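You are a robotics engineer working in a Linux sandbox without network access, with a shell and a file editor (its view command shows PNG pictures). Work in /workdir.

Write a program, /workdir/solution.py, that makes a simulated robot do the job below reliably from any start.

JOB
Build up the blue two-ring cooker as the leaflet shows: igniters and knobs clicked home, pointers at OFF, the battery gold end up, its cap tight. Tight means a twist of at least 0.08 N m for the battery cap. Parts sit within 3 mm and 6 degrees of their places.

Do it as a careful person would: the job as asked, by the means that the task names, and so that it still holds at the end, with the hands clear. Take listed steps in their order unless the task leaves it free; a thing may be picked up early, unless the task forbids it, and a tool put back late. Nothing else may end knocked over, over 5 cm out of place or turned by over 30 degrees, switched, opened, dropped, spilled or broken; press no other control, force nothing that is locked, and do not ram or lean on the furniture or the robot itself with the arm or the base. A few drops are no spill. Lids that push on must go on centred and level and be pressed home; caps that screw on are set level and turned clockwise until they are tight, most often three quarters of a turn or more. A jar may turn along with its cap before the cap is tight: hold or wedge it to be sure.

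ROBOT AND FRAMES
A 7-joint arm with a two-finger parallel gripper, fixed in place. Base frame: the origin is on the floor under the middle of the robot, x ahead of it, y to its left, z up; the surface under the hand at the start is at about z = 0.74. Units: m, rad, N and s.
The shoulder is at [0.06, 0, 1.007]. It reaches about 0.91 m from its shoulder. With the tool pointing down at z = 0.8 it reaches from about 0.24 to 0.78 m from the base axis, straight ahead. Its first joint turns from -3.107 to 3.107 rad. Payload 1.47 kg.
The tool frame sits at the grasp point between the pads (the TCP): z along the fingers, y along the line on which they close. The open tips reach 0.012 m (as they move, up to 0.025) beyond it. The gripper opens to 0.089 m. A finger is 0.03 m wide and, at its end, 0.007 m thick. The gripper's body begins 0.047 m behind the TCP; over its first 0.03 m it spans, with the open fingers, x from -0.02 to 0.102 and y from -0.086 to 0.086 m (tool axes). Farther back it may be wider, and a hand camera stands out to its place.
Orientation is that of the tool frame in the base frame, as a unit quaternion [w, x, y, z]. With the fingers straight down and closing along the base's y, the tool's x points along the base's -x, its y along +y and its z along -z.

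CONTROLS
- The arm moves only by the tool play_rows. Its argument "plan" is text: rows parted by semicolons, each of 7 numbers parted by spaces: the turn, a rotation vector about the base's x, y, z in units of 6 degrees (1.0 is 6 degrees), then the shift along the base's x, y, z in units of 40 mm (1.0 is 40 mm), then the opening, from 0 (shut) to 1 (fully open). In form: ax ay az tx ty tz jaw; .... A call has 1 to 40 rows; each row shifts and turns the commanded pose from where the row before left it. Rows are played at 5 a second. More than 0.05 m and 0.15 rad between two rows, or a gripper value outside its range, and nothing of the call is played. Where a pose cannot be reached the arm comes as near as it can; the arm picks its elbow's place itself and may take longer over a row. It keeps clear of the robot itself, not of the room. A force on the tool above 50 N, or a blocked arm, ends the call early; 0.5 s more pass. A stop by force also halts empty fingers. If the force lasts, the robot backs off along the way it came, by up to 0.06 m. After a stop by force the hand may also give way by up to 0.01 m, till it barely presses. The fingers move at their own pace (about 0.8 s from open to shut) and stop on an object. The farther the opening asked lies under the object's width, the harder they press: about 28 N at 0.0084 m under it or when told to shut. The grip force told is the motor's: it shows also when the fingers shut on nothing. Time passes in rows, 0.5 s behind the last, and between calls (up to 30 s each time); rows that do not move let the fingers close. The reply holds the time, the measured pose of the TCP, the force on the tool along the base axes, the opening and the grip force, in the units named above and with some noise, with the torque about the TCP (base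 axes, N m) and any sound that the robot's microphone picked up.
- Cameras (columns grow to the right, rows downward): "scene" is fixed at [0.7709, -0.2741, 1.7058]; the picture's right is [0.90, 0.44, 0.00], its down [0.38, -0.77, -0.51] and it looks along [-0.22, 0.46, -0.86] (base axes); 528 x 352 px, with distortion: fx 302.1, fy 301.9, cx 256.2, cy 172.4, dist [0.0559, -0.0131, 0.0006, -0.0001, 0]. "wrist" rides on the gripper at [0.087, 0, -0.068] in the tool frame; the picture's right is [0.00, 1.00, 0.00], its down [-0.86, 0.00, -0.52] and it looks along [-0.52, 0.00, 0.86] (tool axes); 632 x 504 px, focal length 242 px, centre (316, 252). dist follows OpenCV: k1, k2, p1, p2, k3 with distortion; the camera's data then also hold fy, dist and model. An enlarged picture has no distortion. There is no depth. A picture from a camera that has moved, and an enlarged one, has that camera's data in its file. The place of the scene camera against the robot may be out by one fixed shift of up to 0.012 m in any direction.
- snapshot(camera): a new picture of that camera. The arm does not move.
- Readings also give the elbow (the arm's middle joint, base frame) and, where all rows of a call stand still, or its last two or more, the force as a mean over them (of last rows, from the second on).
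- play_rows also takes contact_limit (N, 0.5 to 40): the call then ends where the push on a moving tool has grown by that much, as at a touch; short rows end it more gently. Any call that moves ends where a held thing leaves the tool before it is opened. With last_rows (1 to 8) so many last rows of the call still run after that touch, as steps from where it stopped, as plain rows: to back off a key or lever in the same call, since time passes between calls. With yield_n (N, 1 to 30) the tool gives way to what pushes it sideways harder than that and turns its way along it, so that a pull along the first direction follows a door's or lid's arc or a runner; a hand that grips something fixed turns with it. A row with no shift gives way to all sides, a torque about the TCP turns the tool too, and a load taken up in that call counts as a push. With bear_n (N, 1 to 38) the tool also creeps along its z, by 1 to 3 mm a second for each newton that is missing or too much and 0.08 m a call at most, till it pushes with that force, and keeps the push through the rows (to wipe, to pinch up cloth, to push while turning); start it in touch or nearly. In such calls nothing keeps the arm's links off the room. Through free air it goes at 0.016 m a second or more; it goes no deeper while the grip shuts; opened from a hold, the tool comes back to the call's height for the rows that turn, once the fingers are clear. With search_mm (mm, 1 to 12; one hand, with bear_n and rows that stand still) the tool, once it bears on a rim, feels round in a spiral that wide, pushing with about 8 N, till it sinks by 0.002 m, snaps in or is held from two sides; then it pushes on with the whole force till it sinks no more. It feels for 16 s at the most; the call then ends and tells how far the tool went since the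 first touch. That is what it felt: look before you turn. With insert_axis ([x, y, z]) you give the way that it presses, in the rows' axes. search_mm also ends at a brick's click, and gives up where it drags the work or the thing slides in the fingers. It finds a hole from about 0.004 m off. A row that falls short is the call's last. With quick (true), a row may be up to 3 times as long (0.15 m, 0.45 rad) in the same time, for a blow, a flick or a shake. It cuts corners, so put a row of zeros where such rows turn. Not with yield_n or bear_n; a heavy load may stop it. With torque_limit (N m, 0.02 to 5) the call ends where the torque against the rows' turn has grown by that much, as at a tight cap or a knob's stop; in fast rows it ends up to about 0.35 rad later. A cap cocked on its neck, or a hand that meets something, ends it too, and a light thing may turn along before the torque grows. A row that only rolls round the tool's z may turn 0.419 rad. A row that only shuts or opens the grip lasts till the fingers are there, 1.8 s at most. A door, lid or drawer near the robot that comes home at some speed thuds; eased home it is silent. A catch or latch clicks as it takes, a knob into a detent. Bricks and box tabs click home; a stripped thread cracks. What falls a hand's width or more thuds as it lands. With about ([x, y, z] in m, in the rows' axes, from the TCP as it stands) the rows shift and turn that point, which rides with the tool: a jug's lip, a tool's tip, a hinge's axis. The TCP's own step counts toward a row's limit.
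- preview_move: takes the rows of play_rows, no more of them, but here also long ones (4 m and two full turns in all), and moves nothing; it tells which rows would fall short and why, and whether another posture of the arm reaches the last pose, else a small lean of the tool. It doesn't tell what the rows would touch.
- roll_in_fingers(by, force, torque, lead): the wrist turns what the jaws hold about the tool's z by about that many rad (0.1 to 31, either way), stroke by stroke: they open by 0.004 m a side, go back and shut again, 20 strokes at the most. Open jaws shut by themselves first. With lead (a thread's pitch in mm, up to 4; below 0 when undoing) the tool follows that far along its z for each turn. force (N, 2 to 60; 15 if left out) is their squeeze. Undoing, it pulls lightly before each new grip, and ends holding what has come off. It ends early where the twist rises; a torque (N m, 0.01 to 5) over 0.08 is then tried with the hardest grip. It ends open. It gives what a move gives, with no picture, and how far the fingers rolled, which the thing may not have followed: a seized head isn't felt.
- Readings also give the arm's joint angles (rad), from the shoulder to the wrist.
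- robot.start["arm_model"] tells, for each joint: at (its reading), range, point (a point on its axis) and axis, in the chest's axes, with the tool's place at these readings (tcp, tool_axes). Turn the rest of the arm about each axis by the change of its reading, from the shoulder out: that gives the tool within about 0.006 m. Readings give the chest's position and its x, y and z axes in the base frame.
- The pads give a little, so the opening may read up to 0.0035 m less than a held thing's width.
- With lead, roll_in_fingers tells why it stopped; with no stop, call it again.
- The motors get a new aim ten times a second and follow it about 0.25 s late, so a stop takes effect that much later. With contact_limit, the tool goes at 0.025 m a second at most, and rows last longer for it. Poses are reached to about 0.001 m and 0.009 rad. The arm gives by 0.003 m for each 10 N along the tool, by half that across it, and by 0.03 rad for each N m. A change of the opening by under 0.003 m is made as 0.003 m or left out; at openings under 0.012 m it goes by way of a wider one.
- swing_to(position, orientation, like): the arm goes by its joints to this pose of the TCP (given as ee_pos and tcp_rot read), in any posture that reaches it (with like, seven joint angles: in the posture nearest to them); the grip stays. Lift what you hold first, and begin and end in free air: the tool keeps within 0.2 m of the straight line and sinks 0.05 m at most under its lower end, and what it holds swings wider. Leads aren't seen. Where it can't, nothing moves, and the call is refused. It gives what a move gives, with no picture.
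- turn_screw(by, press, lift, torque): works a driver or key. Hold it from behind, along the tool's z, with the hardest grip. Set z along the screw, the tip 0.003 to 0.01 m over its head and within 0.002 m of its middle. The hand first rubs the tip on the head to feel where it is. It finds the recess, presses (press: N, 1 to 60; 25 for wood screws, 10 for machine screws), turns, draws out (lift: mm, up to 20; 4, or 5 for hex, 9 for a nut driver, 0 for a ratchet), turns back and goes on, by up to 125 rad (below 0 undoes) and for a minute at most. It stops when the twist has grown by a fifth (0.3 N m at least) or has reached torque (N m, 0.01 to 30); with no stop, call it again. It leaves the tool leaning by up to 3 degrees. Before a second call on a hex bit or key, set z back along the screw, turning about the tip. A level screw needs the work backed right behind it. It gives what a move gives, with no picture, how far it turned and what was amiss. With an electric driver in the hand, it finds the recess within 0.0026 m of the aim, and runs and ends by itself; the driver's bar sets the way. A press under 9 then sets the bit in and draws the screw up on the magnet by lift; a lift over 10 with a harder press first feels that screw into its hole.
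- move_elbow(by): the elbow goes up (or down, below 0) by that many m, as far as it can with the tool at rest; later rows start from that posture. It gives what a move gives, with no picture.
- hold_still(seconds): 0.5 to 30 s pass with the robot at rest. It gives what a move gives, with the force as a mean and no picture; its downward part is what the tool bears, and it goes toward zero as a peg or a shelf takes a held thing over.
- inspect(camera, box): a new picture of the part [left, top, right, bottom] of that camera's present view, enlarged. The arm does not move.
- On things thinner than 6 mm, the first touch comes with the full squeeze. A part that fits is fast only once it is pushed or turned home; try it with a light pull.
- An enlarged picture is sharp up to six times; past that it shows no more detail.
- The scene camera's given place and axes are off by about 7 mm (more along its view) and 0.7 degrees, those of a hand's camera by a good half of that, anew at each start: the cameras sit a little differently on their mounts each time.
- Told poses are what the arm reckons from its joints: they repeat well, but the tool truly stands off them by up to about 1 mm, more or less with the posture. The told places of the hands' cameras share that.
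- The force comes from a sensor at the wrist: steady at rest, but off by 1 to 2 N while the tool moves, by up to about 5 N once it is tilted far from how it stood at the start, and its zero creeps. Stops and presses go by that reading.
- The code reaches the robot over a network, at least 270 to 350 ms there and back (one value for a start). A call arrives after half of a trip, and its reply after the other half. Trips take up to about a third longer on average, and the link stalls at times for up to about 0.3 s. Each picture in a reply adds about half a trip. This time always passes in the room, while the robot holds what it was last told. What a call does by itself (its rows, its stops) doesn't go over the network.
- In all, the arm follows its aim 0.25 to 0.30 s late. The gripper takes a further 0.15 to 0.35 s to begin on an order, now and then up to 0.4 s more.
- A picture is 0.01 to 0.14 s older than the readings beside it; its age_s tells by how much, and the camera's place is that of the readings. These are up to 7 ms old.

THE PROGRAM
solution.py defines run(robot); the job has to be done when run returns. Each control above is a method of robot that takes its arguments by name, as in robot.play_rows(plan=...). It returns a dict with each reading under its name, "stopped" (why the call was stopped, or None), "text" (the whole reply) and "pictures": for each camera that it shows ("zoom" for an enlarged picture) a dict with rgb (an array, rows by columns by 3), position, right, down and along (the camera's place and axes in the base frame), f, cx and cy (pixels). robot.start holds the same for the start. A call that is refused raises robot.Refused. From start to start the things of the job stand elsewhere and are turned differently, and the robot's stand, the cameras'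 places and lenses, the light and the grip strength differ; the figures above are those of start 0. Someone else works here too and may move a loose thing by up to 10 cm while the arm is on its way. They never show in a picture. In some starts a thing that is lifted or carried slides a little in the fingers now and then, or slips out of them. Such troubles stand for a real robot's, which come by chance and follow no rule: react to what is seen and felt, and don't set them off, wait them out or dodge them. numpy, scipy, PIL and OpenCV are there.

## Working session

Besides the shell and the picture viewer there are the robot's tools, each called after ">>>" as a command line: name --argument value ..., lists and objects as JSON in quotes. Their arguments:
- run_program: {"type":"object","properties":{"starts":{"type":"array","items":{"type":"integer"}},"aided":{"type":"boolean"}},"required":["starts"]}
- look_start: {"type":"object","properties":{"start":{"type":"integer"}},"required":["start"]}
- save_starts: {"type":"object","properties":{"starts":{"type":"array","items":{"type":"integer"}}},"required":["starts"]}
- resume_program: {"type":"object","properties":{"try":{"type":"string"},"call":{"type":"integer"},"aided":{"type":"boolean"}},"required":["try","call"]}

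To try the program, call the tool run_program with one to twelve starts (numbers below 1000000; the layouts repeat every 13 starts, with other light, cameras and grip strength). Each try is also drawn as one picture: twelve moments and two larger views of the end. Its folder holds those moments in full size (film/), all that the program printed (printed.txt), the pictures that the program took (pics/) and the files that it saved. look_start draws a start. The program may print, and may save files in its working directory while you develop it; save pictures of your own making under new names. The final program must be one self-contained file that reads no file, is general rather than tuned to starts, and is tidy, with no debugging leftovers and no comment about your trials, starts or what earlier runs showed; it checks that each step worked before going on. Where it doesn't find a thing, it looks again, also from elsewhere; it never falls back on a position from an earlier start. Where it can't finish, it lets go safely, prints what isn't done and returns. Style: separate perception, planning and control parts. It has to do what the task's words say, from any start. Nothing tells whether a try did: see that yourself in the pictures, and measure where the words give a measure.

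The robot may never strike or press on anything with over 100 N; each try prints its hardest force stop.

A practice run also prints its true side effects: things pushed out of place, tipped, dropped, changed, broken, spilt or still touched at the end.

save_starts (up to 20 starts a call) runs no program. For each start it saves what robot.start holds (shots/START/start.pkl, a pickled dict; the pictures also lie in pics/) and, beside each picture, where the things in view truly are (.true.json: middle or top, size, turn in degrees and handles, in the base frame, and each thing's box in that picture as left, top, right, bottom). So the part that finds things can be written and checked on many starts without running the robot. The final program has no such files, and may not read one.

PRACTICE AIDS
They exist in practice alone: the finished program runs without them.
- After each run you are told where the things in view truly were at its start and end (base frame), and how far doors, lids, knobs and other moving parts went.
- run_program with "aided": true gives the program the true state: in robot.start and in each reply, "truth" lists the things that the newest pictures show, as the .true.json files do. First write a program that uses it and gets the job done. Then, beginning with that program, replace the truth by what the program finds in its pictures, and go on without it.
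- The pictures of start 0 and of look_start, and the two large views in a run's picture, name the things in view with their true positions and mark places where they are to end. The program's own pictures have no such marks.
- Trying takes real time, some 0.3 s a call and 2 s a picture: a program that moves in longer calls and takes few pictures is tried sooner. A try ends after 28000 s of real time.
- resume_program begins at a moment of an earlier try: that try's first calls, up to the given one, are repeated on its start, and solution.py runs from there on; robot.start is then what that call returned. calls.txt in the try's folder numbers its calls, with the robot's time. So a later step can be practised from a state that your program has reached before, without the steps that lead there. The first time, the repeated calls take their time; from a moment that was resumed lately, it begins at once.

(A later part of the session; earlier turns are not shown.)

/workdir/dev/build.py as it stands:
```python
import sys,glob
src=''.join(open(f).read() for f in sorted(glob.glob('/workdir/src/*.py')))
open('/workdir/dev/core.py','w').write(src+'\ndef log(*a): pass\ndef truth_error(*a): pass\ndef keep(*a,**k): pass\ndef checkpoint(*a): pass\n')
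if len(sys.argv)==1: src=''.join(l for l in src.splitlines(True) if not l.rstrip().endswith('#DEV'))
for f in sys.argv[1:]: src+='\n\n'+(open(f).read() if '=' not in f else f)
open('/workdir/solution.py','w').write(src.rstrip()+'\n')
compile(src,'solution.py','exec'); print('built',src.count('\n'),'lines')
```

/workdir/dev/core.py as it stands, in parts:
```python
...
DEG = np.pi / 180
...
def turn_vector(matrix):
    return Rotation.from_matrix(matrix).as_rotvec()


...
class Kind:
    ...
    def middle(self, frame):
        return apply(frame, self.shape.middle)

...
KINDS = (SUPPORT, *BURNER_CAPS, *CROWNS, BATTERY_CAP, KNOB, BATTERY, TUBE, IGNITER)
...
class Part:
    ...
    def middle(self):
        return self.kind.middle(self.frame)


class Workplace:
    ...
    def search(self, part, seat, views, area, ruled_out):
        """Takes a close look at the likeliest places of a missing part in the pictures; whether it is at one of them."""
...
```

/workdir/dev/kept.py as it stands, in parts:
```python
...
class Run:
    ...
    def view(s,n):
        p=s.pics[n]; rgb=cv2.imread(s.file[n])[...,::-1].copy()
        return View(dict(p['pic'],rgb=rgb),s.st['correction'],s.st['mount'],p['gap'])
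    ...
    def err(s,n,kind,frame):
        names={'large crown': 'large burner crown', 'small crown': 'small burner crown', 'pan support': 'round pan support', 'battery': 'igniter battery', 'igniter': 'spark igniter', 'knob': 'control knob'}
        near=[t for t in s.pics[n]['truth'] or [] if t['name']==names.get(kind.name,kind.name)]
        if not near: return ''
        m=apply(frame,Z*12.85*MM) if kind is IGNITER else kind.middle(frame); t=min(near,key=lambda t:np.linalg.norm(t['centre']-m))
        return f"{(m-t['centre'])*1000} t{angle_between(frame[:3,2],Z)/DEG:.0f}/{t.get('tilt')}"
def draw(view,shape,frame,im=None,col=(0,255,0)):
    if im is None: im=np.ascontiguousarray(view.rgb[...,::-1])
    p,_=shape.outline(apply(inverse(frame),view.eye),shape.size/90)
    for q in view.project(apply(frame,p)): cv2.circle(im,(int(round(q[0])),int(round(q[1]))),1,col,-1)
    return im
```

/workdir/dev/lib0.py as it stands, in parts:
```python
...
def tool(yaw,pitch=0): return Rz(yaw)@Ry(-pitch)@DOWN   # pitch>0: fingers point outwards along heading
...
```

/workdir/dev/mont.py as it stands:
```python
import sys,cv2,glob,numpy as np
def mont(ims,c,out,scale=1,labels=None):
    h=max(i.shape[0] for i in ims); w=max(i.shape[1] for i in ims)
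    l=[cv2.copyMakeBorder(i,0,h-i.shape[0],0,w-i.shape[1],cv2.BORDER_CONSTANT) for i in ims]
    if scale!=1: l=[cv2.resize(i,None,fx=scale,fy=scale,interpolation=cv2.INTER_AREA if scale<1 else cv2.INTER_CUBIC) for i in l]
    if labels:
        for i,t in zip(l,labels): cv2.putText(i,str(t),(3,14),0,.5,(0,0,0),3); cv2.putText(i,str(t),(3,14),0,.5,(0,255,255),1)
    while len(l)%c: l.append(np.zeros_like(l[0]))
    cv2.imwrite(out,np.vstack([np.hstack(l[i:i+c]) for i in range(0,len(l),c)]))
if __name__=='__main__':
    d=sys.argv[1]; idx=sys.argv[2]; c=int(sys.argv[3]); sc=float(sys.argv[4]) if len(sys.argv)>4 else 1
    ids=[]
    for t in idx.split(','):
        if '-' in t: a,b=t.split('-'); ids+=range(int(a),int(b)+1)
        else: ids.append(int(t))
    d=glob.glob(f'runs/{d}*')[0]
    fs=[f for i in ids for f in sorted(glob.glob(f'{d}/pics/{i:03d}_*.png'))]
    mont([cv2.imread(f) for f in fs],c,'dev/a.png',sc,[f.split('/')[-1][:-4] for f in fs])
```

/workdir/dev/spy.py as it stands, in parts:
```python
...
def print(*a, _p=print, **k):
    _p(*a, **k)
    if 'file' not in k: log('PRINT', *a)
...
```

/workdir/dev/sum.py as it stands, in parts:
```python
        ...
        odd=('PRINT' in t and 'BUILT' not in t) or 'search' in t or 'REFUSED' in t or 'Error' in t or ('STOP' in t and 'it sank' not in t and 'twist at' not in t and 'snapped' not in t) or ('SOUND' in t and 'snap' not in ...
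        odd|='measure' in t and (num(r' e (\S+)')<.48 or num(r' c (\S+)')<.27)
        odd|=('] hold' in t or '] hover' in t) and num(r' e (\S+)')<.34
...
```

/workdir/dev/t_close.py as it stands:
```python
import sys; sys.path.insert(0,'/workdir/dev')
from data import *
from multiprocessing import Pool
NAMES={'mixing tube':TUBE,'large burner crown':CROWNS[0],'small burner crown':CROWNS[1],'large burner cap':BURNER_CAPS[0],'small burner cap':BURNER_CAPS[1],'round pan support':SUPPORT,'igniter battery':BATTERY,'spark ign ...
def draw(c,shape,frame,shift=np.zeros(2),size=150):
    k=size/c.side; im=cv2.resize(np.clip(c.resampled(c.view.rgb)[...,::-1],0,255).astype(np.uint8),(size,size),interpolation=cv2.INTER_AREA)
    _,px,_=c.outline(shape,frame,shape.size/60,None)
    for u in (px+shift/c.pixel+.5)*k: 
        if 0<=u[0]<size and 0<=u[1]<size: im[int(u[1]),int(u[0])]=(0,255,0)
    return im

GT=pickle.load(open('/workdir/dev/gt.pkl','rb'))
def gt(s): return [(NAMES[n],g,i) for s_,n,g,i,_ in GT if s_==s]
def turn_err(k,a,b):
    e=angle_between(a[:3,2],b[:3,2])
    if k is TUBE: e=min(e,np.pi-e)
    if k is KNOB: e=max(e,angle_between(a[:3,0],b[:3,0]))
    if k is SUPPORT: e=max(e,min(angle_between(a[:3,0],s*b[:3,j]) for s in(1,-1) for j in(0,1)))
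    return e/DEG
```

```bash
cd /workdir; sed -i "s/odd|='measure' in t and/odd|='] measure ' in t and/" dev/sum.py; python3 dev/sum.py 016; python3 dev/build.py; cd dev; export OMP_NUM_THREADS=1 OPENBLAS_NUM_THREADS=1; time python3 t9.py
```

```text
## 016_start13 BUILT [' 1537.6']
  s6 [748] misfit 1.9 -0.0 0.1 [1.1 1.6 -0. ]
## 016_start15 BUILT [' 1500.0']
  s0 [125] measure igniter e 0.18 c 0.40 moved [-4.8 7.9 0.1] < [-5.6 62.6 13.1] tilt 9/90>
  s0 [132] measure igniter e 0.22 c 0.40 moved [5.2 0.5 -9.6] < [6.2 55.4 5.2] tilt 96/90>
  s0 [141] search igniter ['0.36/0.40', '0.35/0.40', '0.19/0.40', '0.19/0.40', '0.18/0.40'] < [-13.8 -112.6 -5.5] tilt 71/90>
  s0 [147] measure igniter e 0.12 c 0.40 moved [-0.1 -1.6 0.1] < [-13.9 -114.3 -4.9] tilt 89/90>
  s1 [255] measure igniter e 0.47 c 0.69 moved [-0.9 0.8 0.6] < [0.3 -0.4 -0.4] tilt 90/90>
  s6 [761] measure large burner cap e 0.76 c 0.24 moved [-0.1 -0.1 -0. ] < [0.5 -0.7 0.9] tilt 0/0>
  s6 [767] measure large burner cap e 0.67 c 0.18 moved [-0.2 0.1 -0. ] < [0.4 -0.5 0.8] tilt 0/0>
  s6 [776] search large burner cap ['0.38/0.71', '0.14/0.12', '0.12/0.16', '0.15/0.00', '0.10/0.03'] < [25.1 -200. -3.1] tilt 44/0>
  s6 [782] measure large burner cap e 0.21 c 0.11 moved [0.7 1.9 -6.3] < [25.8 -198.1 -9.4] tilt 36/0>
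  s6 [820] search large burner cap ['0.19/0.67', '0.19/0.57', '0.18/0.87', '0.12/0.22', '0.10/0.27'] < [-100.2 11.7 -61.1] tilt 26/0>
  s6 [826] measure large burner cap e 0.16 c 0.11 moved [11.2 -4.2 54.9] < [-89.1 7.5 -6.2] tilt 49/0>
  s6 [832] measure large burner cap e 0.07 c 0.08 moved [-5. -10.6 52.4] < [-142.2 -37.1 -9.6] tilt 38/0>
  s6 [838] measure large burner cap e 0.18 c 0.54 moved [9.7 -12.7 -4.8] < [-15.5 91.7 -69.1] tilt 35/0>
  s6 [875] search large burner cap ['0.24/0.85', '0.14/0.80', '0.15/0.40', '0.20/0.00', '0.11/0.32'] < [-22.9 100.2 -64.4] tilt 12/0>
  s6 [885] measure large burner cap e 0.12 c 0.51 moved [2.2 2.6 2. ] < [-20.7 102.8 -62.4] tilt 46/0>
  s6 [918] search large burner cap ['0.17/0.61', '0.08/0.62', '0.10/0.37', '0.12/0.21', '0.10/0.37'] < [-148.8 -29.4 -64.1] tilt 24/0>
  s6 [924] measure large burner cap e 0.09 c 0.00 moved [10.8 -8.5 54.3] < [-138. -37.9 -9.8] tilt 42/0>
  s6 [924] PRINT 
## 016_start20 BUILT [' 1414.6']
  s6 [694] misfit 2.0 0.7 0.4 [-1. 1.8 0.7]
## 016_start21 BUILT [' 1557.5']
  s1 [154] measure igniter e 0.47 c 0.77 moved [0.1 -0.3 0.7] < [-0.8 -0.8 0.9] tilt 90/90>
  s13 [674] hover e 0.03 shift [0.3 0.8 0. ] < [25.5 -15.9 1.2] tilt 34/22>
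  s13 [674] PRINT right knob: it is no longer where it was
  s13 [683] measure knob e 0.09 c 0.57 moved [-5.9 8.4 14.3] < [19.4 -8.3 15.4] tilt 44/22>
  s13 [689] measure knob e 0.14 c 0.65 moved [-9.6 8.9 9.5] < [15.6 -7.8 10.6] tilt 30/22>
  s13 [698] search knob ['0.58/0.99'] < [-0.4 -0.7 -0. ] tilt 22/22>
## 016_start23 BUILT [' 1478.3']
  s6 [695] measure large burner cap e 0.76 c 0.26 moved [0.4 0. 0.3] < [0.8 0.8 0.9] tilt 0/0>
## 016_start25 BUILT [' 126.6']
  s0 [71] PRINT left igniter: no way to take it was found
  s0 [79] PRINT left igniter: no way to take it was found
  s0 [87] PRINT left igniter: no way to take it was found
  s0 [95] PRINT left igniter: no way to take it was found
  s0 [103] PRINT left igniter: no way to take it was found
  s0 [111] PRINT left igniter: no way to take it was found
  s0 [119] PRINT left igniter: no way to take it was found
  s0 [127] PRINT left igniter: no way to take it was found
  s0 [135] PRINT left igniter: no way to take it was found
  s0 [143] PRINT left igniter: no way to take it was found
  s0 [151] PRINT left igniter: no way to take it was found
  s0 [159] PRINT left igniter: no way to take it was found
  s0 [167] PRINT left igniter: no way to take it was found
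  s0 [175] PRINT left igniter: no way to take it was found
  s0 [183] PRINT left igniter: no way to take it was found
  s0 [191] PRINT left igniter: no way to take it was found
  s0 [193] PRINT "solution.py", line 2005, in work_off
built 2055 lines
pan support 15789 0.5; large burner cap 2212 0.7; small burner cap 2246 0.7; large crown 2643 0.9; small crown 2803 1.0; battery cap 12936 1.3; knob 8174 2.0; battery 15003 2.3; mixing tube 13754 2.4; igniter 14580 2.6; 
 0 left igniter       tilt  90 | c4.8 w9 pick0 put0 lie[-364   55] | c2.3 w9 pick60 put30 3.4s
 0 right igniter      tilt  90 | c5.2 w9 pick0 put0 lie[-364   55] | c2.3 w9 pick60 put30 3.1s
 0 left mixing tube   tilt  90 | c8.3 w16 pick30 put60 stand[-350   59] | c0.9 w16 pick23 put23 8.5s
 1 left igniter       tilt  90 NONE 2.2s
 1 right igniter      tilt  90 | c5.2 w9 pick0 put0 lie[-209   55] | c2.5 w9 pick53 put38 3.4s
 1 battery cap        tilt  90 | c4.8 w29 pick22 put67 stand[311 -50] | c0.1 w29 pick0 put0 5.2s
 2 left igniter       tilt  90 | c8.7 w5 pick0 put0 lie[-377  -22] | c2.4 w9 pick53 put38 2.9s
 2 right igniter      tilt  90 | c9.0 w5 pick0 put0 lie[-117   -6] | c2.4 w9 pick53 put38 2.9s
 3 left igniter       tilt  90 | c4.1 w9 pick52 put38 2.6s
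 3 right igniter      tilt  90 NONE 2.3s
 3 left mixing tube   tilt  90 | c7.7 w16 pick45 put45 stand[-382   12] | c0.9 w16 pick23 put23 8.6s
 3 right mixing tube  tilt  90 | c6.6 w16 pick53 put38 stand[-382   51] | c1.2 w16 pick0 put0 9.4s
 4 left igniter       tilt  90 NONE 2.2s
 4 right igniter      tilt  90 | c8.1 w9 pick7 put8 lie[-113    8] | c1.9 w9 pick68 put23 3.1s
 5 battery            tilt  90 | c6.1 w14 pick8 put8 lie[-365   22] | c3.1 w14 pick68 put23 7.1s
 5 battery cap        tilt  90 | c6.3 w29 pick8 put8 lie[-282  -54] | c3.7 w29 pick30 put60 stand[-382    4] | c0.1 w29 pick0 put0 7.1s
 6 left igniter       tilt  90 | c4.8 w9 pick0 put0 lie[210  97] | c2.3 w9 pick60 put30 3.3s
 6 right igniter      tilt  90 | c3.7 w9 pick52 put38 0.6s
 6 battery            tilt  90 | c9.8 w14 pick27 put23 lie[290  10] | c3.3 w14 pick68 put23 6.1s
 7 left igniter       tilt  90 | c7.7 w9 pick30 put30 lie[-121    1] | c1.9 w9 pick68 put23 3.0s
 7 right igniter      tilt  90 | c4.5 w9 pick0 put0 lie[-121    1] | c1.9 w9 pick68 put23 3.3s
 8 left igniter       tilt  90 | c5.0 w9 pick0 put0 lie[125  15] | c1.9 w9 pick68 put23 3.0s
 8 right igniter      tilt  89 | c6.1 w9 pick1 put0 lie[290 -64] | c2.4 w9 pick60 put30 3.4s
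 8 right mixing tube  tilt  90 | c9.5 w16 pick0 put0 lie[290 -61] | c5.8 w16 pick60 put30 stand[287 -50] | c1.2 w16 pick0 put0 16.7s
 9 left igniter       tilt  90 | c7.6 w9 pick0 put0 lie[117  15] | c1.9 w9 pick68 put23 3.0s
 9 right igniter      tilt  90 NONE 2.3s
 9 left mixing tube   tilt  90 | c5.4 w16 pick22 put67 stand[127   4] | c0.9 w16 pick23 put23 10.0s
10 left igniter       tilt  90 | c4.7 w9 pick0 put0 lie[123  12] | c1.9 w9 pick68 put23 3.3s
10 right igniter      tilt  90 | c6.6 w9 pick8 put8 lie[-370   58] | c2.6 w9 pick60 put30 3.0s
11 right igniter      tilt  90 | c6.5 w9 pick0 put0 lie[210  12] | c2.2 w9 pick60 put30 3.2s
12 left igniter       tilt  90 | c4.5 w9 pick0 put0 lie[-113    8] | c1.9 w9 pick68 put23 3.2s
12 right igniter      tilt  90 NONE 2.2s
real	1m57.474s
user	3m34.025s
sys	0m1.537s
```

```bash
cd /workdir/dev; cat show.py kept.py ms.py; ls ../runs/016_start15/pics | tail -40 | head -12; grep -n "measure large burner" ../runs/016*/log.txt | cut -c1-130 | head -40
```

```text
"""show.py run n [n...]: pictures at or before these calls, with the found outline where one was kept."""
from kept import *
R=Run('/workdir/runs/'+sys.argv[1]); ims=[];L=[]
for n in map(int,sys.argv[2:]):
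    m=max(m for m in R.pics if m<=n); v=R.view(m); im=np.ascontiguousarray(v.rgb[...,::-1])
    ks=[k for k in R.kept if 'found' in k and (k['n']==m or (k['tag']=='measure' and k['n']==min([x for x in R.pics if x>m] or [0])))]
    if ks: draw(v,KINDS[ks[0]['kind']].shape,ks[0]['found'],im)
    ims.append(im); L.append(m)
mont(ims,min(3,len(ims)),'/workdir/dev/a.png',.62,L)
import sys,time,pickle,glob,os; sys.path.insert(0,'/workdir/dev')
from core import *
from mont import mont
np.set_printoptions(precision=1,suppress=True,linewidth=190)
class Run:
    def __init__(s,d):
        s.d=d; s.pics,s.kept=pickle.load(open(d+'/pics.pkl','rb'))
        s.st=pickle.load(open(sorted(glob.glob(d+'/state*.pkl'),key=os.path.getmtime)[-1],'rb'))
        if isinstance(s.st,list): s.states=s.st; s.st=s.st[-1]
        files=[f for f in sorted(glob.glob(d+'/pics/*.png'),key=lambda f:int(os.path.basename(f).split('_')[0])) if not os.path.basename(f).startswith('000_')]
        s.file=dict(zip(sorted(s.pics)[::-1],files[::-1]))
    def view(s,n):
        p=s.pics[n]; rgb=cv2.imread(s.file[n])[...,::-1].copy()
        return View(dict(p['pic'],rgb=rgb),s.st['correction'],s.st['mount'],p['gap'])
    def terrain(s,k,skip=None):
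        return Terrain(s.st['cooker'],[(KINDS[i].shape,f) for i,f,h in k['parts'] if not h and f is not None and (skip is None or np.linalg.norm(f[:3,3]-skip[:3,3])>.004 or i!=k['kind'])])
    def err(s,n,kind,frame):
        names={'large crown': 'large burner crown', 'small crown': 'small burner crown', 'pan support': 'round pan support', 'battery': 'igniter battery', 'igniter': 'spark igniter', 'knob': 'control knob'}
        near=[t for t in s.pics[n]['truth'] or [] if t['name']==names.get(kind.name,kind.name)]
        if not near: return ''
        m=apply(frame,Z*12.85*MM) if kind is IGNITER else kind.middle(frame); t=min(near,key=lambda t:np.linalg.norm(t['centre']-m))
        return f"{(m-t['centre'])*1000} t{angle_between(frame[:3,2],Z)/DEG:.0f}/{t.get('tilt')}"
def draw(view,shape,frame,im=None,col=(0,255,0)):
    if im is None: im=np.ascontiguousarray(view.rgb[...,::-1])
    p,_=shape.outline(apply(inverse(frame),view.eye),shape.size/90)
    for q in view.project(apply(frame,p)): cv2.circle(im,(int(round(q[0])),int(round(q[1]))),1,col,-1)
    return im
import re,sys,glob,collections,numpy as np
T=collections.defaultdict(list);F=collections.defaultdict(list)
for f in sum((glob.glob(f'/workdir/runs/{p}*/log.txt') for p in sys.argv[1:]),[]):
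    L=open(f).read().split('\n')
    for i,l in enumerate(L):
        m=re.match(r'\[(\d+)\] measure (.*) e (\S+) c (\S+) moved.*?(?:est-true \[(.*?)\].*)?$',l)
        if not m: continue
        ok=m[5] and np.linalg.norm(np.array(m[5].split(),float))<4
        seat='misfit' in L[i+1]
        (T if ok else F)[m[2]+(' @seat' if seat else '')].append((float(m[3]),float(m[4]),f.split('/')[-2][-7:]+':'+m[1]))
for k,v in sorted(T.items()):
    e=sorted(x[0] for x in v); c=sorted(x[1] for x in v); print(f'{k:24s} n={len(v):3d} edges {e[:3]} med {np.median(e):.2f}  colours {c[:3]}')
for k,v in F.items(): print('FALSE',k,sorted(v)[::-1][:4])
923_zoom.json
923_zoom.png
926_zoom.json
926_zoom.png
929_zoom.json
929_zoom.png
932_zoom.json
932_zoom.png
935_zoom.json
935_zoom.png
938_zoom.json
938_zoom.png
../runs/016_start13/log.txt:120:[422] measure large burner cap e 0.78 c 0.98 moved [-0.3 -0.3 -0. ] <est-true [ 0.3 -0.2  0.1] til
../runs/016_start13/log.txt:128:[450] measure large burner cap e 0.78 c 0.97 moved [ 0.5 -0.3 -0.2] <est-true [0.4 0.3 0.5] tilt 0
../runs/016_start13/log.txt:233:[748] measure large burner cap e 0.75 c 0.37 moved [ 0.4 -0.1 -0.3] <est-true [0.8 0.3 0.3] tilt 0
../runs/016_start15/log.txt:115:[442] measure large burner cap e 0.77 c 0.98 moved [ 0.1 -0.3 -0.1] <est-true [ 0.3 -1.1  0.4] til
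../runs/016_start15/log.txt:123:[468] measure large burner cap e 0.77 c 0.90 moved [-0.3 -0.3  0.4] <est-true [ 0.6 -0.6  0.9] til
../runs/016_start15/log.txt:226:[761] measure large burner cap e 0.76 c 0.24 moved [-0.1 -0.1 -0. ] <est-true [ 0.5 -0.7  0.9] til
../runs/016_start15/log.txt:227:[767] measure large burner cap e 0.67 c 0.18 moved [-0.2  0.1 -0. ] <est-true [ 0.4 -0.5  0.8] til
../runs/016_start15/log.txt:229:[782] measure large burner cap e 0.21 c 0.11 moved [ 0.7  1.9 -6.3] <est-true [  25.8 -198.1   -9.
../runs/016_start15/log.txt:232:[826] measure large burner cap e 0.16 c 0.11 moved [11.2 -4.2 54.9] <est-true [-89.1   7.5  -6.2] 
../runs/016_start15/log.txt:233:[832] measure large burner cap e 0.07 c 0.08 moved [ -5.  -10.6  52.4] <est-true [-142.2  -37.1   
../runs/016_start15/log.txt:234:[838] measure large burner cap e 0.18 c 0.54 moved [  9.7 -12.7  -4.8] <est-true [-15.5  91.7 -69.
../runs/016_start15/log.txt:238:[885] measure large burner cap e 0.12 c 0.51 moved [2.2 2.6 2. ] <est-true [-20.7 102.8 -62.4] til
../runs/016_start15/log.txt:240:[924] measure large burner cap e 0.09 c 0.00 moved [10.8 -8.5 54.3] <est-true [-138.   -37.9   -9.
../runs/016_start20/log.txt:103:[385] measure large burner cap e 0.75 c 1.00 moved [-0.3 -0.3 -1.6] <est-true [-0.7  1.5 -1.3] til
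../runs/016_start20/log.txt:111:[412] measure large burner cap e 0.78 c 0.95 moved [ 0.5  1.2 -1.6] <est-true [-0.   0.9 -0.6] til
../runs/016_start20/log.txt:206:[694] measure large burner cap e 0.77 c 0.33 moved [0.2 0.5 0. ] <est-true [ 0.2  1.4 -0.6] tilt 0
../runs/016_start21/log.txt:112:[415] measure large burner cap e 0.77 c 1.00 moved [ 0.1 -0.1  0.7] <est-true [ 0.  -0.5  0.5] til
../runs/016_start21/log.txt:120:[440] measure large burner cap e 0.76 c 0.87 moved [-0.7 -0.1 -0. ] <est-true [-0.1 -0.3  0.6] til
../runs/016_start21/log.txt:222:[760] measure large burner cap e 0.75 c 0.33 moved [ 0. -0.  0.] <est-true [-0.  -0.4  0.6] tilt 0
../runs/016_start23/log.txt:105:[389] measure large burner cap e 0.76 c 0.88 moved [-0.3  0.2  0.1] <est-true [1.2 0.3 0.8] tilt 0
../runs/016_start23/log.txt:113:[417] measure large burner cap e 0.76 c 0.92 moved [0.8 0.2 0.1] <est-true [1.4 0.8 0.6] tilt 0/0>
../runs/016_start23/log.txt:211:[695] measure large burner cap e 0.76 c 0.26 moved [0.4 0.  0.3] <est-true [0.8 0.8 0.9] tilt 0/0>
```

```bash
cd /workdir/dev; python3 show.py 016_start15 465 468 758 761 125 132
```

```text
(no output)
```

View /workdir/dev/a.png

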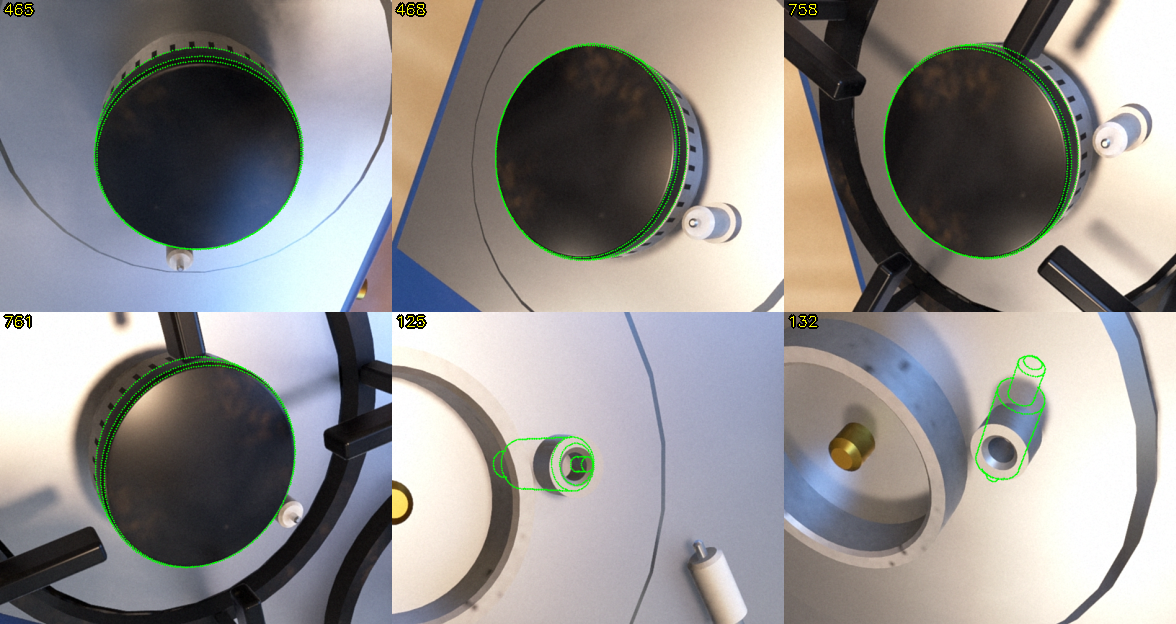

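```bash
cd /workdir; sed -n 1,50p runs/016_start15/log.txt | cut -c1-200 | sed 's/  */ /g'; awk '$1>=108 && $1<=120' runs/016_start15/replies.txt | cut -c1-420
```

```text
[1] swing
[35] calibrated 30 0.11 [-3.4 -2.3 -4.4] [489.5 248.2 804.5]
[65] ===== 0 left igniter clock 118.1
[71] measure igniter e 0.51 c 0.88 moved [ 0. -0.1 -0.4] <est-true [ 0.1 -0.3 0.6] tilt 90/90>
[71] move rest cost 9.1 w 5 tilt 0
[75] hover e 0.55 shift [ 0.1 0.1 -0.1] <est-true [ 0.2 -0.3 0.5] tilt 90/90>
[78] at grasp [-0.3 0.4 -0.4] [-0.2 0.1 -0.2]
[79] gripped gap 4.9 of 5.0 [-0.4 0.1 -0.2]
[84] hold e 0.57 shift [-0.6 0.2 0.5] turn [0. 0. 0.2] <est-true [ 1. -0.5 -0.5] tilt 90/90>
[88] set down [-0.4 -0.4 -0.9] [ 0.1 -0.5 0.5]
[96] measure igniter e 0.49 c 0.67 moved [-0.6 -0.5 0.8] <est-true [ 0.7 -0.9 1. ] tilt 90/90>
[96] move seat cost 2.5 w 9 tilt 52
[100] hover e 0.45 shift [ 0.1 0.2 -0.1] <est-true [ 0.8 -0.8 0.9] tilt 90/90>
[103] at grasp [-0.6 -0.8 -0.2] [-0.4 -0.2 0.2]
[104] gripped gap 9.1 of 9.1 [-0.1 -0.3 -0.3]
[109] hold e 0.45 shift [-6. 0.5 6.5] turn [-0.5 2.7 0.4] <est-true [ 0. 8.3 -1.1] tilt 3/1>
[109] fixture [-0.3 0.3 0. ]
[117] lowered [-0.5 0.3 -0.5] lift 0.0 [-0.6 -0.7 2.4]
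[125] measure igniter e 0.18 c 0.40 moved [-4.8 7.9 0.1] <est-true [-5.6 62.6 13.1] tilt 9/90>
[132] measure igniter e 0.22 c 0.40 moved [ 5.2 0.5 -9.6] <est-true [ 6.2 55.4 5.2] tilt 96/90>
[141] search igniter ['0.36/0.40', '0.35/0.40', '0.19/0.40', '0.19/0.40', '0.18/0.40'] <est-true [ -13.8 -112.6 -5.5] tilt 71/90>
[147] measure igniter e 0.12 c 0.40 moved [-0.1 -1.6 0.1] <est-true [ -13.9 -114.3 -4.9] tilt 89/90>
[153] measure igniter e 0.53 c 0.40 moved [-0.4 0.1 0.7] <est-true [ 0.3 -1.2 -0.3] tilt 90/90>
[153] move rest cost 4.7 w 9 tilt 0
[157] hover e 0.46 shift [ 0.2 -0.1 -0. ] <est-true [ 0.5 -1.3 -0.3] tilt 90/90>
[160] at grasp [ 0.5 -0.3 0.1] [ 0.1 -0.4 -0.2]
[161] gripped gap 8.7 of 9.1 [-0.2 -0.6 -0.1]
[166] hold e 0.49 shift [-0.1 0.2 -0.8] turn [ 0. -0.5 -0.1] <est-true [ 1.3 -0.7 0.3] tilt 91/91>
[170] set down [ 0.3 0.9 -0.7] [-0.1 -0.3 0.5]
[178] measure igniter e 0.60 c 0.40 moved [-0.7 -0.2 0.6] <est-true [ 0.5 -0.8 0.8] tilt 90/90>
[178] move seat cost 2.0 w 9 tilt 67
[182] hover e 0.55 shift [-0.3 0.3 -0.1] <est-true [ 0.1 -0.5 0.8] tilt 90/90>
[185] at grasp [-0.2 -0.2 0.9] [-0.2 0.7 0.4]
[186] gripped gap 8.7 of 9.1 [-0.2 0.6 0.2]
[191] hold e 0.42 shift [-0.6 0.1 0.6] turn [ 0.5 -0.6 -0.2] <est-true [-0.2 -0.8 0.3] tilt 1/1>
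[191] fixture [ 0.2 -0.1 0. ]
[196] lowered [-0.2 0.7 1.4] lift 0.0 [-0.2 0.3 0.9]
[204] measure igniter e 0.59 c 0.40 moved [ 0.3 -0.4 -0.1] <est-true [ 0.2 -0.1 -0.2] tilt 0/0>
[204] misfit 0.2 1.3 0.4 [-0. 0.2 1.3]
[211] press touch True [ 0.3 0.1 -3.5] [0.1 0.3 0.4]
[215] SOUND snap
[215] pushed [-3.2 -2.5 12.6] 1.6
[216] pressed [-0.3 0.1 -5. ] [ 0.4 -0.9 2.3] 1
[223] measure igniter e 0.65 c 0.40 moved [-0.2 -0.2 -1.1] <est-true [ 0. -0.4 0.7] tilt 0/0>
[223] misfit 0.1 0.2 0.1 [ 0. -0.1 0.2]
[223] ===== 1 right igniter clock 445.0
[229] measure igniter e 0.53 c 0.90 moved [-0. -0.3 -0.4] <est-true [ 0.3 -0.4 0.9] tilt 90/90>
[229] move rest cost 8.7 w 5 tilt 0
[233] hover e 0.53 shift [-0.3 -0.2 -0.1] <est-true [-0. -0.6 0.8] tilt 90/90>
[236] at grasp [ 0.7 0.4 -0.9] [ 0.2 0. -0.3]
108 preview_move {} 1 every row is in reach
109 inspect {'camera': 'wrist', 'box': [240, 215, 401, 343]} 1 3.93 times; it has an f, cx and cy of its own
110 play_rows {} 2 clock: 236.7 | ee_pos: [0.5423, 0.336, 0.8742] | tcp_rot: [-0.246, 0.665, -0.663, -0.24] | ft_force: [0.4, 0.4, 0.4] | ft_torque: [-0.09, 0.05, 0.05] | finger_gap: 0.0087 | grasp_force: 28.1 | joint angles: [0.597, 0.372, -0.169, 1.972, 1.087, 0.785, 1.215] | elbow: [0.1931, 0.0799, 1.2609] | joints allow a turn about the tool's z of: [1.92, -4.363] | chest position: [-0.0001, -0.0002, 1.0069] | ch
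111 play_rows {'contact_limit': 4} 7 clock: 239.0 | ee_pos: [0.5423, 0.3348, 0.8506] | tcp_rot: [-0.246, 0.665, -0.663, -0.239] | ft_force: [0.6, 0.5, 0.6] | mean force: [0.52, 0.45, 0.5] | ft_torque: [-0.14, 0.07, 0.07] | finger_gap: 0.0087 | grasp_force: 27.6 | joint angles: [0.586, 0.415, -0.154, 1.976, 1.133, 0.761, 1.157] | elbow: [0.203, 0.0849, 1.2539] | joints allow a turn about the tool's z of: [1.92, -5.585
112 play_rows {} 3 clock: 240.5 | ee_pos: [0.5419, 0.3357, 0.8498] | tcp_rot: [-0.246, 0.665, -0.663, -0.239] | ft_force: [0.4, 0.1, 0.5] | mean force: [0.39, 0.29, 0.57] | ft_torque: [-0.09, 0.04, 0.05] | finger_gap: 0.0087 | grasp_force: 28.1 | joint angles: [0.586, 0.417, -0.152, 1.974, 1.136, 0.759, 1.155] | elbow: [0.203, 0.0849, 1.2539] | joints allow a turn about the tool's z of: [1.92, -5.585] | chest positio
113 play_rows {} 3 clock: 241.9 | ee_pos: [0.5433, 0.3354, 0.8508] | tcp_rot: [-0.246, 0.665, -0.663, -0.239] | ft_force: [0.5, 0.5, 0.4] | mean force: [0.45, 0.38, 0.45] | ft_torque: [-0.11, 0.05, 0.06] | finger_gap: 0.0087 | grasp_force: 27.7 | joint angles: [0.585, 0.417, -0.154, 1.97, 1.133, 0.763, 1.159] | elbow: [0.203, 0.0849, 1.2539] | joints allow a turn about the tool's z of: [1.92, -5.585] | chest position
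114 play_rows {} 3 clock: 243.4 | ee_pos: [0.5419, 0.3349, 0.8496] | tcp_rot: [-0.247, 0.667, -0.661, -0.239] | ft_force: [0.8, 0.4, 0.2] | mean force: [0.63, 0.22, 0.35] | ft_torque: [-0.08, 0.09, 0.09] | finger_gap: 0.0087 | grasp_force: 27.9 | joint angles: [0.583, 0.417, -0.152, 1.976, 1.138, 0.759, 1.145] | elbow: [0.203, 0.0849, 1.2539] | joints allow a turn about the tool's z of: [1.92, -5.585] | chest positio
115 play_rows {} 2 clock: 244.7 | ee_pos: [0.5419, 0.3349, 0.8495] | tcp_rot: [-0.247, 0.668, -0.66, -0.239] | ft_force: [0.8, 0.3, 0.3] | mean force: [0.77, 0.29, 0.34] | ft_torque: [-0.08, 0.1, 0.09] | finger_gap: 0.0087 | grasp_force: 28.0 | joint angles: [0.583, 0.417, -0.152, 1.976, 1.138, 0.759, 1.145] | elbow: [0.203, 0.0849, 1.2539] | joints allow a turn about the tool's z of: [1.92, -5.585] | chest position:
116 play_rows {'contact_limit': 5.0} 2 clock: 246.0 | ee_pos: [0.5423, 0.3348, 0.8455] | tcp_rot: [-0.248, 0.664, -0.664, -0.238] | ft_force: [0.4, 0.5, 0.6] | ft_torque: [-0.12, 0.04, 0.04] | finger_gap: 0.0087 | grasp_force: 28.3 | joint angles: [0.583, 0.422, -0.148, 1.979, 1.15, 0.749, 1.14] | elbow: [0.204, 0.0861, 1.253] | joints allow a turn about the tool's z of: [1.92, -5.585] | chest position: [-0.0001, -0.
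117 play_rows {'contact_limit': 4.0} 8 clock: 248.5 | ee_pos: [0.5419, 0.3356, 0.8381] | tcp_rot: [-0.246, 0.667, -0.661, -0.24] | ft_force: [0.2, -0.4, 2.7] | ft_torque: [-0.09, 0.06, 0.06] | finger_gap: 0.0087 | grasp_force: 28.0 | joint angles: [0.578, 0.442, -0.141, 1.972, 1.159, 0.749, 1.121] | elbow: [0.208, 0.0879, 1.25] | joints allow a turn about the tool's z of: [1.92, -5.585] | chest position: [-0.0001, -0
118 play_rows {} 2 clock: 250.2 | ee_pos: [0.5424, 0.3355, 0.838] | tcp_rot: [-0.247, 0.667, -0.661, -0.24] | ft_force: [1.7, 0.4, 3.1] | mean force: [1.3, 0.3, 3.05] | ft_torque: [-0.09, 0.06, 0.07] | finger_gap: 0.0156 | grasp_force: 0.1 | joint angles: [0.578, 0.442, -0.143, 1.972, 1.159, 0.749, 1.119] | elbow: [0.208, 0.0879, 1.25] | joints allow a turn about the tool's z of: [1.92, -5.585] | chest position: [-0.
119 play_rows {} 6 clock: 252.3 | ee_pos: [0.542, 0.336, 0.882] | tcp_rot: [-0.244, 0.667, -0.661, -0.241] | ft_force: [0.3, 0.5, 0.1] | ft_torque: [-0.07, 0.03, 0.04] | finger_gap: 0.0156 | grasp_force: 0.1 | joint angles: [0.59, 0.358, -0.164, 1.97, 1.066, 0.796, 1.232] | elbow: [0.19, 0.077, 1.2631] | joints allow a turn about the tool's z of: [1.745, -4.363] | chest position: [-0.0001, -0.0002, 1.0069] | chest ax
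120 preview_move {} 10 every row is in reach
```

```bash
cd /workdir/dev; cat > h3.py <<'E'
from kept import *
R=Run('/workdir/runs/'+sys.argv[1]); ims=[]
for n in map(int,sys.argv[2:]):
    k=[k for k in R.kept if k['n']==n and k['tag']=='hold'][0]; v=R.view(n); kind=KINDS[k['kind']]
    raw=np.ascontiguousarray(v.rgb[...,::-1]); im=draw(v,kind.shape,k['frame'],None,(0,0,255)); draw(v,kind.shape,k['found'],im)
    ims+=[raw,im]
mont(ims,2,'/workdir/dev/a.png',.9)
E
python3 h3.py 016_start15 109; grep -h "\] hold" ../runs/016*/log.txt ../runs/015*/log.txt | sed 's/  */ /g' | awk '{print}' | python3 -c "
import sys,re,numpy as np
for l in sys.stdin:
    m=re.search(r'e (\S+) shift \[(.*?)\] turn \[(.*?)\] .*true \[(.*?)\]',l)
    if not m: continue
    s,t,e=[np.array(m[i].split(),float) for i in (2,3,4)]
    if np.linalg.norm(s)>2.2 or np.linalg.norm(t)>2.5 or np.linalg.norm(e)>2.5 or float(m[1])<.42: print(l.strip())
"
```

```text
[109] hold e 0.45 shift [-6. 0.5 6.5] turn [-0.5 2.7 0.4] <est-true [ 0. 8.3 -1.1] tilt 3/1>
[661] hold e 0.62 shift [-1.8 -0.1 1.5] turn [0.1 1. 1. ] <est-true [-0.1 -2. -1.4] tilt 1/1>
[124] hold e 0.47 shift [-0.3 0.2 0.1] turn [-0. -0.5 0. ] <est-true [-1.3 2. -1.3] tilt 0/0>
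[366] hold e 0.71 shift [-0.3 0.3 -0.2] turn [ 0. 0.7 -0. ] <est-true [ 0.6 2. -1.4] tilt 1/1>
[462] hold e 0.68 shift [0.7 0.2 4.6] turn [0. 3.7 0. ] <est-true [-0.1 1.8 -0.1] tilt 4/5>
[496] hold e 0.64 shift [-9. 0.2 4.9] turn [ -0.1 -16. 0.1] <est-true [-0.5 1.9 -1. ] tilt 16/16>
[652] hold e 0.61 shift [-0. 0.3 -0.2] turn [-0.4 1.6 0. ] <est-true [-0.1 2.3 -2. ] tilt 2/1>
[470] hold e 0.64 shift [-1.7 0.1 3.5] turn [ 0. -4.1 -0. ] <est-true [ 1.3 -0. 1.1] tilt 4/4>
[504] hold e 0.61 shift [-1.5 0.2 3.1] turn [ 0. -3.3 -0. ] <est-true [1.1 0.3 0.7] tilt 3/3>
[601] hold e 0.60 shift [0.1 0.1 3.9] turn [-0.2 -2.3 0.9] <est-true [1.1 0.3 0.4] tilt 2/4>
[654] hold e 0.68 shift [ 1.4 -0. 4. ] turn [-1. 1.8 1.3] <est-true [-0.2 0.3 -1.2] tilt 2/1>
[379] hold e 0.77 shift [-1.9 -0.2 1.4] turn [-0. -3.3 0. ] <est-true [ 0.1 1.1 -0.6] tilt 93/93>
[463] hold e 0.57 shift [-0.4 -0.2 2.5] turn [-0.2 -0.5 -0. ] <est-true [-0.4 -0. 0.4] tilt 1/1>
[84] hold e 0.35 shift [ 0.5 -0.2 0.3] turn [-0. 0.1 -0. ] <est-true [-0.6 0.6 0.1] tilt 90/90>
[224] hold e 0.37 shift [ 0.3 -0.2 0.2] turn [-0. 0.5 0.3] <est-true [-0.5 0.8 0.5] tilt 90/90>
```

View /workdir/dev/a.png

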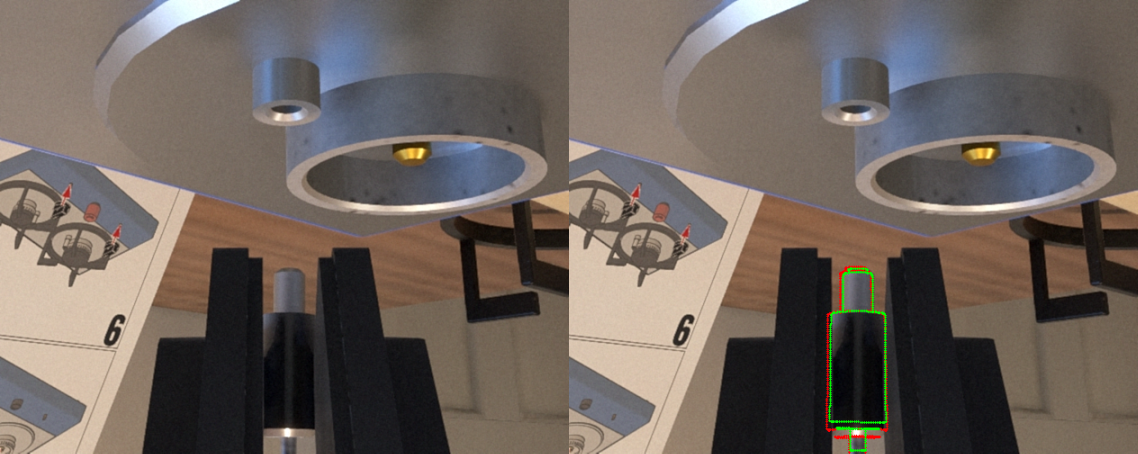

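```bash
cd /workdir/dev; cat > h4.py <<'E'
from kept import *
for d in sorted(glob.glob('/workdir/runs/0*')):
    if not os.path.exists(d+'/pics.pkl'): continue
    try: R=Run(d)
    except Exception as e: continue
    for k in R.kept:
        if k['tag']!='hold': continue
        kind=KINDS[k['kind']]; s=(kind.middle(k['found'])-kind.middle(k['frame']))*1000; tool=R.pics[k['n']]['tool']
        if np.linalg.norm(s)>1.6:
            print(d[-11:],k['n'],kind.name,'base',s,'tool',s@tool[:3,:3],'g in tool',-10*tool[2,:3],'turn',turn_vector(k['found'][:3,:3]@k['frame'][:3,:3].T)@tool[:3,:3]/DEG,'err',R.err(k['n'],kind,k['found']))
E
python3 h4.py | sed 's/  */ /g'
```

```text
/012_start1 411 pan support base [-0.2 0.8 1.5] tool [-1. 0.2 -1.4] g in tool [ 1.3 -0. 9.9] turn [0. 0. 0.1] err [ 0. -0.4 1. ] t0/0
/012_start3 486 pan support base [-0.1 -1.2 -1.3] tool [1.2 0.1 1.3] g in tool [-0.1 0.1 10. ] turn [0.6 0.7 0.3] err [-0.2 -3.5 3.5] t1/4
/012_start5 278 knob base [-0.1 -0.4 -1.6] tool [0.3 0.2 1.6] g in tool [3.8 0. 9.2] turn [-0.4 1.9 -0.3] err [-0.8 -1.2 0.9] t2/2
/012_start9 300 large burner cap base [-0.2 1. -2.2] tool [-0.9 -0.3 2.2] g in tool [ 0. -0.1 10. ] turn [ 0.1 0.9 -0. ] err [ 0.5 -0.4 1.8] t1/1
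/012_start9 378 pan support base [ 0. -1.4 1.4] tool [ 1.4 0. -1.4] g in tool [-0.1 0. 10. ] turn [ 0.2 -1.6 0.1] err [-0.4 -4.5 7.5] t1/4
/015_start0 319 mixing tube base [-0.8 1.5 -0.1] tool [-0.9 -0. -1.4] g in tool [-8.7 -0. 5. ] turn [0.1 0.5 0.2] err [ 0. 0.1 -0.3] t0/1
/015_start0 379 mixing tube base [-1. 0.7 -2. ] tool [-1.9 -0.2 1.4] g in tool [-3.8 -0. 9.2] turn [-0. -3.3 0. ] err [ 0.1 1.1 -0.6] t93/93
/015_start0 463 large crown base [ 0.2 -0.4 -2.5] tool [-0.4 -0.2 2.5] g in tool [ 0. 0. 10.] turn [-0.2 -0.5 -0. ] err [-0.4 -0. 0.4] t1/1
016_start13 579 battery base [-1.4 -0.9 -1.1] tool [-1.5 0.1 1.3] g in tool [ 1.3 -0.1 9.9] turn [ 0.5 0.6 -0.1] err [-0.3 -1.3 -1.3] t1/0
016_start15 109 igniter base [-0.5 8.7 -1.5] tool [-6. 0.5 6.5] g in tool [ 6.1 -0. 7.9] turn [-0.5 2.7 0.4] err [ 0. 8.3 -1.1] t3/1
016_start15 243 igniter base [1.6 0.1 0.1] tool [-1.6 0.1 -0.1] g in tool [-0. -0. 10.] turn [0. 0.3 0.1] err [ 1.7 0.4 -0.8] t90/90
016_start15 324 mixing tube base [-1.3 -1.5 -0.9] tool [-2.1 0.2 0.3] g in tool [-2.6 -0. 9.7] turn [ 0.2 -0.1 0. ] err [-0.1 -1.4 -0.2] t0/0
016_start15 661 knob base [-1.2 -1. -1.7] tool [-1.8 -0.1 1.5] g in tool [-1.3 0. 9.9] turn [0.1 0.9 1. ] err [-0.1 -2. -1.4] t1/1
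016_start15 716 knob base [-0.6 -0.8 -1.3] tool [-0.8 0.1 1.4] g in tool [ 1.2 -0. 9.9] turn [-1.1 1.1 0.7] err [-1.1 -1.6 -1.1] t2/1
016_start20 462 pan support base [ 0.2 1.3 -4.5] tool [0.7 0.2 4.6] g in tool [-1.3 -0. 9.9] turn [0. 3.7 0. ] err [-0.1 1.8 -0.1] t4/5
016_start20 496 pan support base [ 0.2 -5.4 -8.8] tool [-9. 0.2 4.9] g in tool [-5. -0. 8.7] turn [ -0.1 -16. 0.1] err [-0.5 1.9 -1. ] t16/16
016_start21 110 igniter base [-0.7 1.3 -0.6] tool [-0.9 -0.4 1.3] g in tool [5. 0. 8.7] turn [ 0.5 -0.4 -0.3] err [-1.2 0.1 0.6] t1/1
016_start21 595 battery cap base [-1.2 -1. -1.1] tool [-1.5 -0.1 1.1] g in tool [ 0. -0. 10.] turn [0.1 0.7 0. ] err [-1.2 -1. -1.2] t1/1
016_start23 132 igniter base [0.1 0.6 1.7] tool [-1.5 0.4 -1. ] g in tool [ 6.1 -0. 7.9] turn [-0.5 -0.8 0.3] err [1.5 1.4 0.4] t1/2
016_start23 262 mixing tube base [ 0.1 -0.7 -1.7] tool [0.2 0.1 1.8] g in tool [5. 0. 8.7] turn [-0.1 -0.2 0.1] err [ 1.3 -0.1 0.4] t0/0
016_start23 402 large burner cap base [-0.9 0.3 -1.6] tool [-0.4 0.2 1.8] g in tool [2.6 0. 9.7] turn [-0.5 -0.2 0.1] err [1.2 0.4 0.2] t0/1
016_start23 470 pan support base [-1.3 1.1 -3.5] tool [-1.7 0.1 3.5] g in tool [-0.1 0. 10. ] turn [ 0. -4.1 -0. ] err [ 1.3 -0. 1.1] t4/4
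016_start23 504 pan support base [-1.2 0.9 -3.1] tool [-1.5 0.2 3.1] g in tool [-0. 0. 10.] turn [ 0. -3.3 -0. ] err [1.1 0.3 0.7] t3/3
016_start23 601 knob base [-0.9 -0.1 -3.8] tool [0.1 0.1 3.9] g in tool [2.6 0. 9.7] turn [-0.2 -2.3 0.9] err [1.1 0.3 0.4] t2/4
016_start23 654 knob base [ 1.4 0. -4. ] tool [ 1.4 -0. 4. ] g in tool [-0. -0. 10.] turn [-1. 1.8 1.3] err [-0.2 0.3 -1.2] t2/1
```

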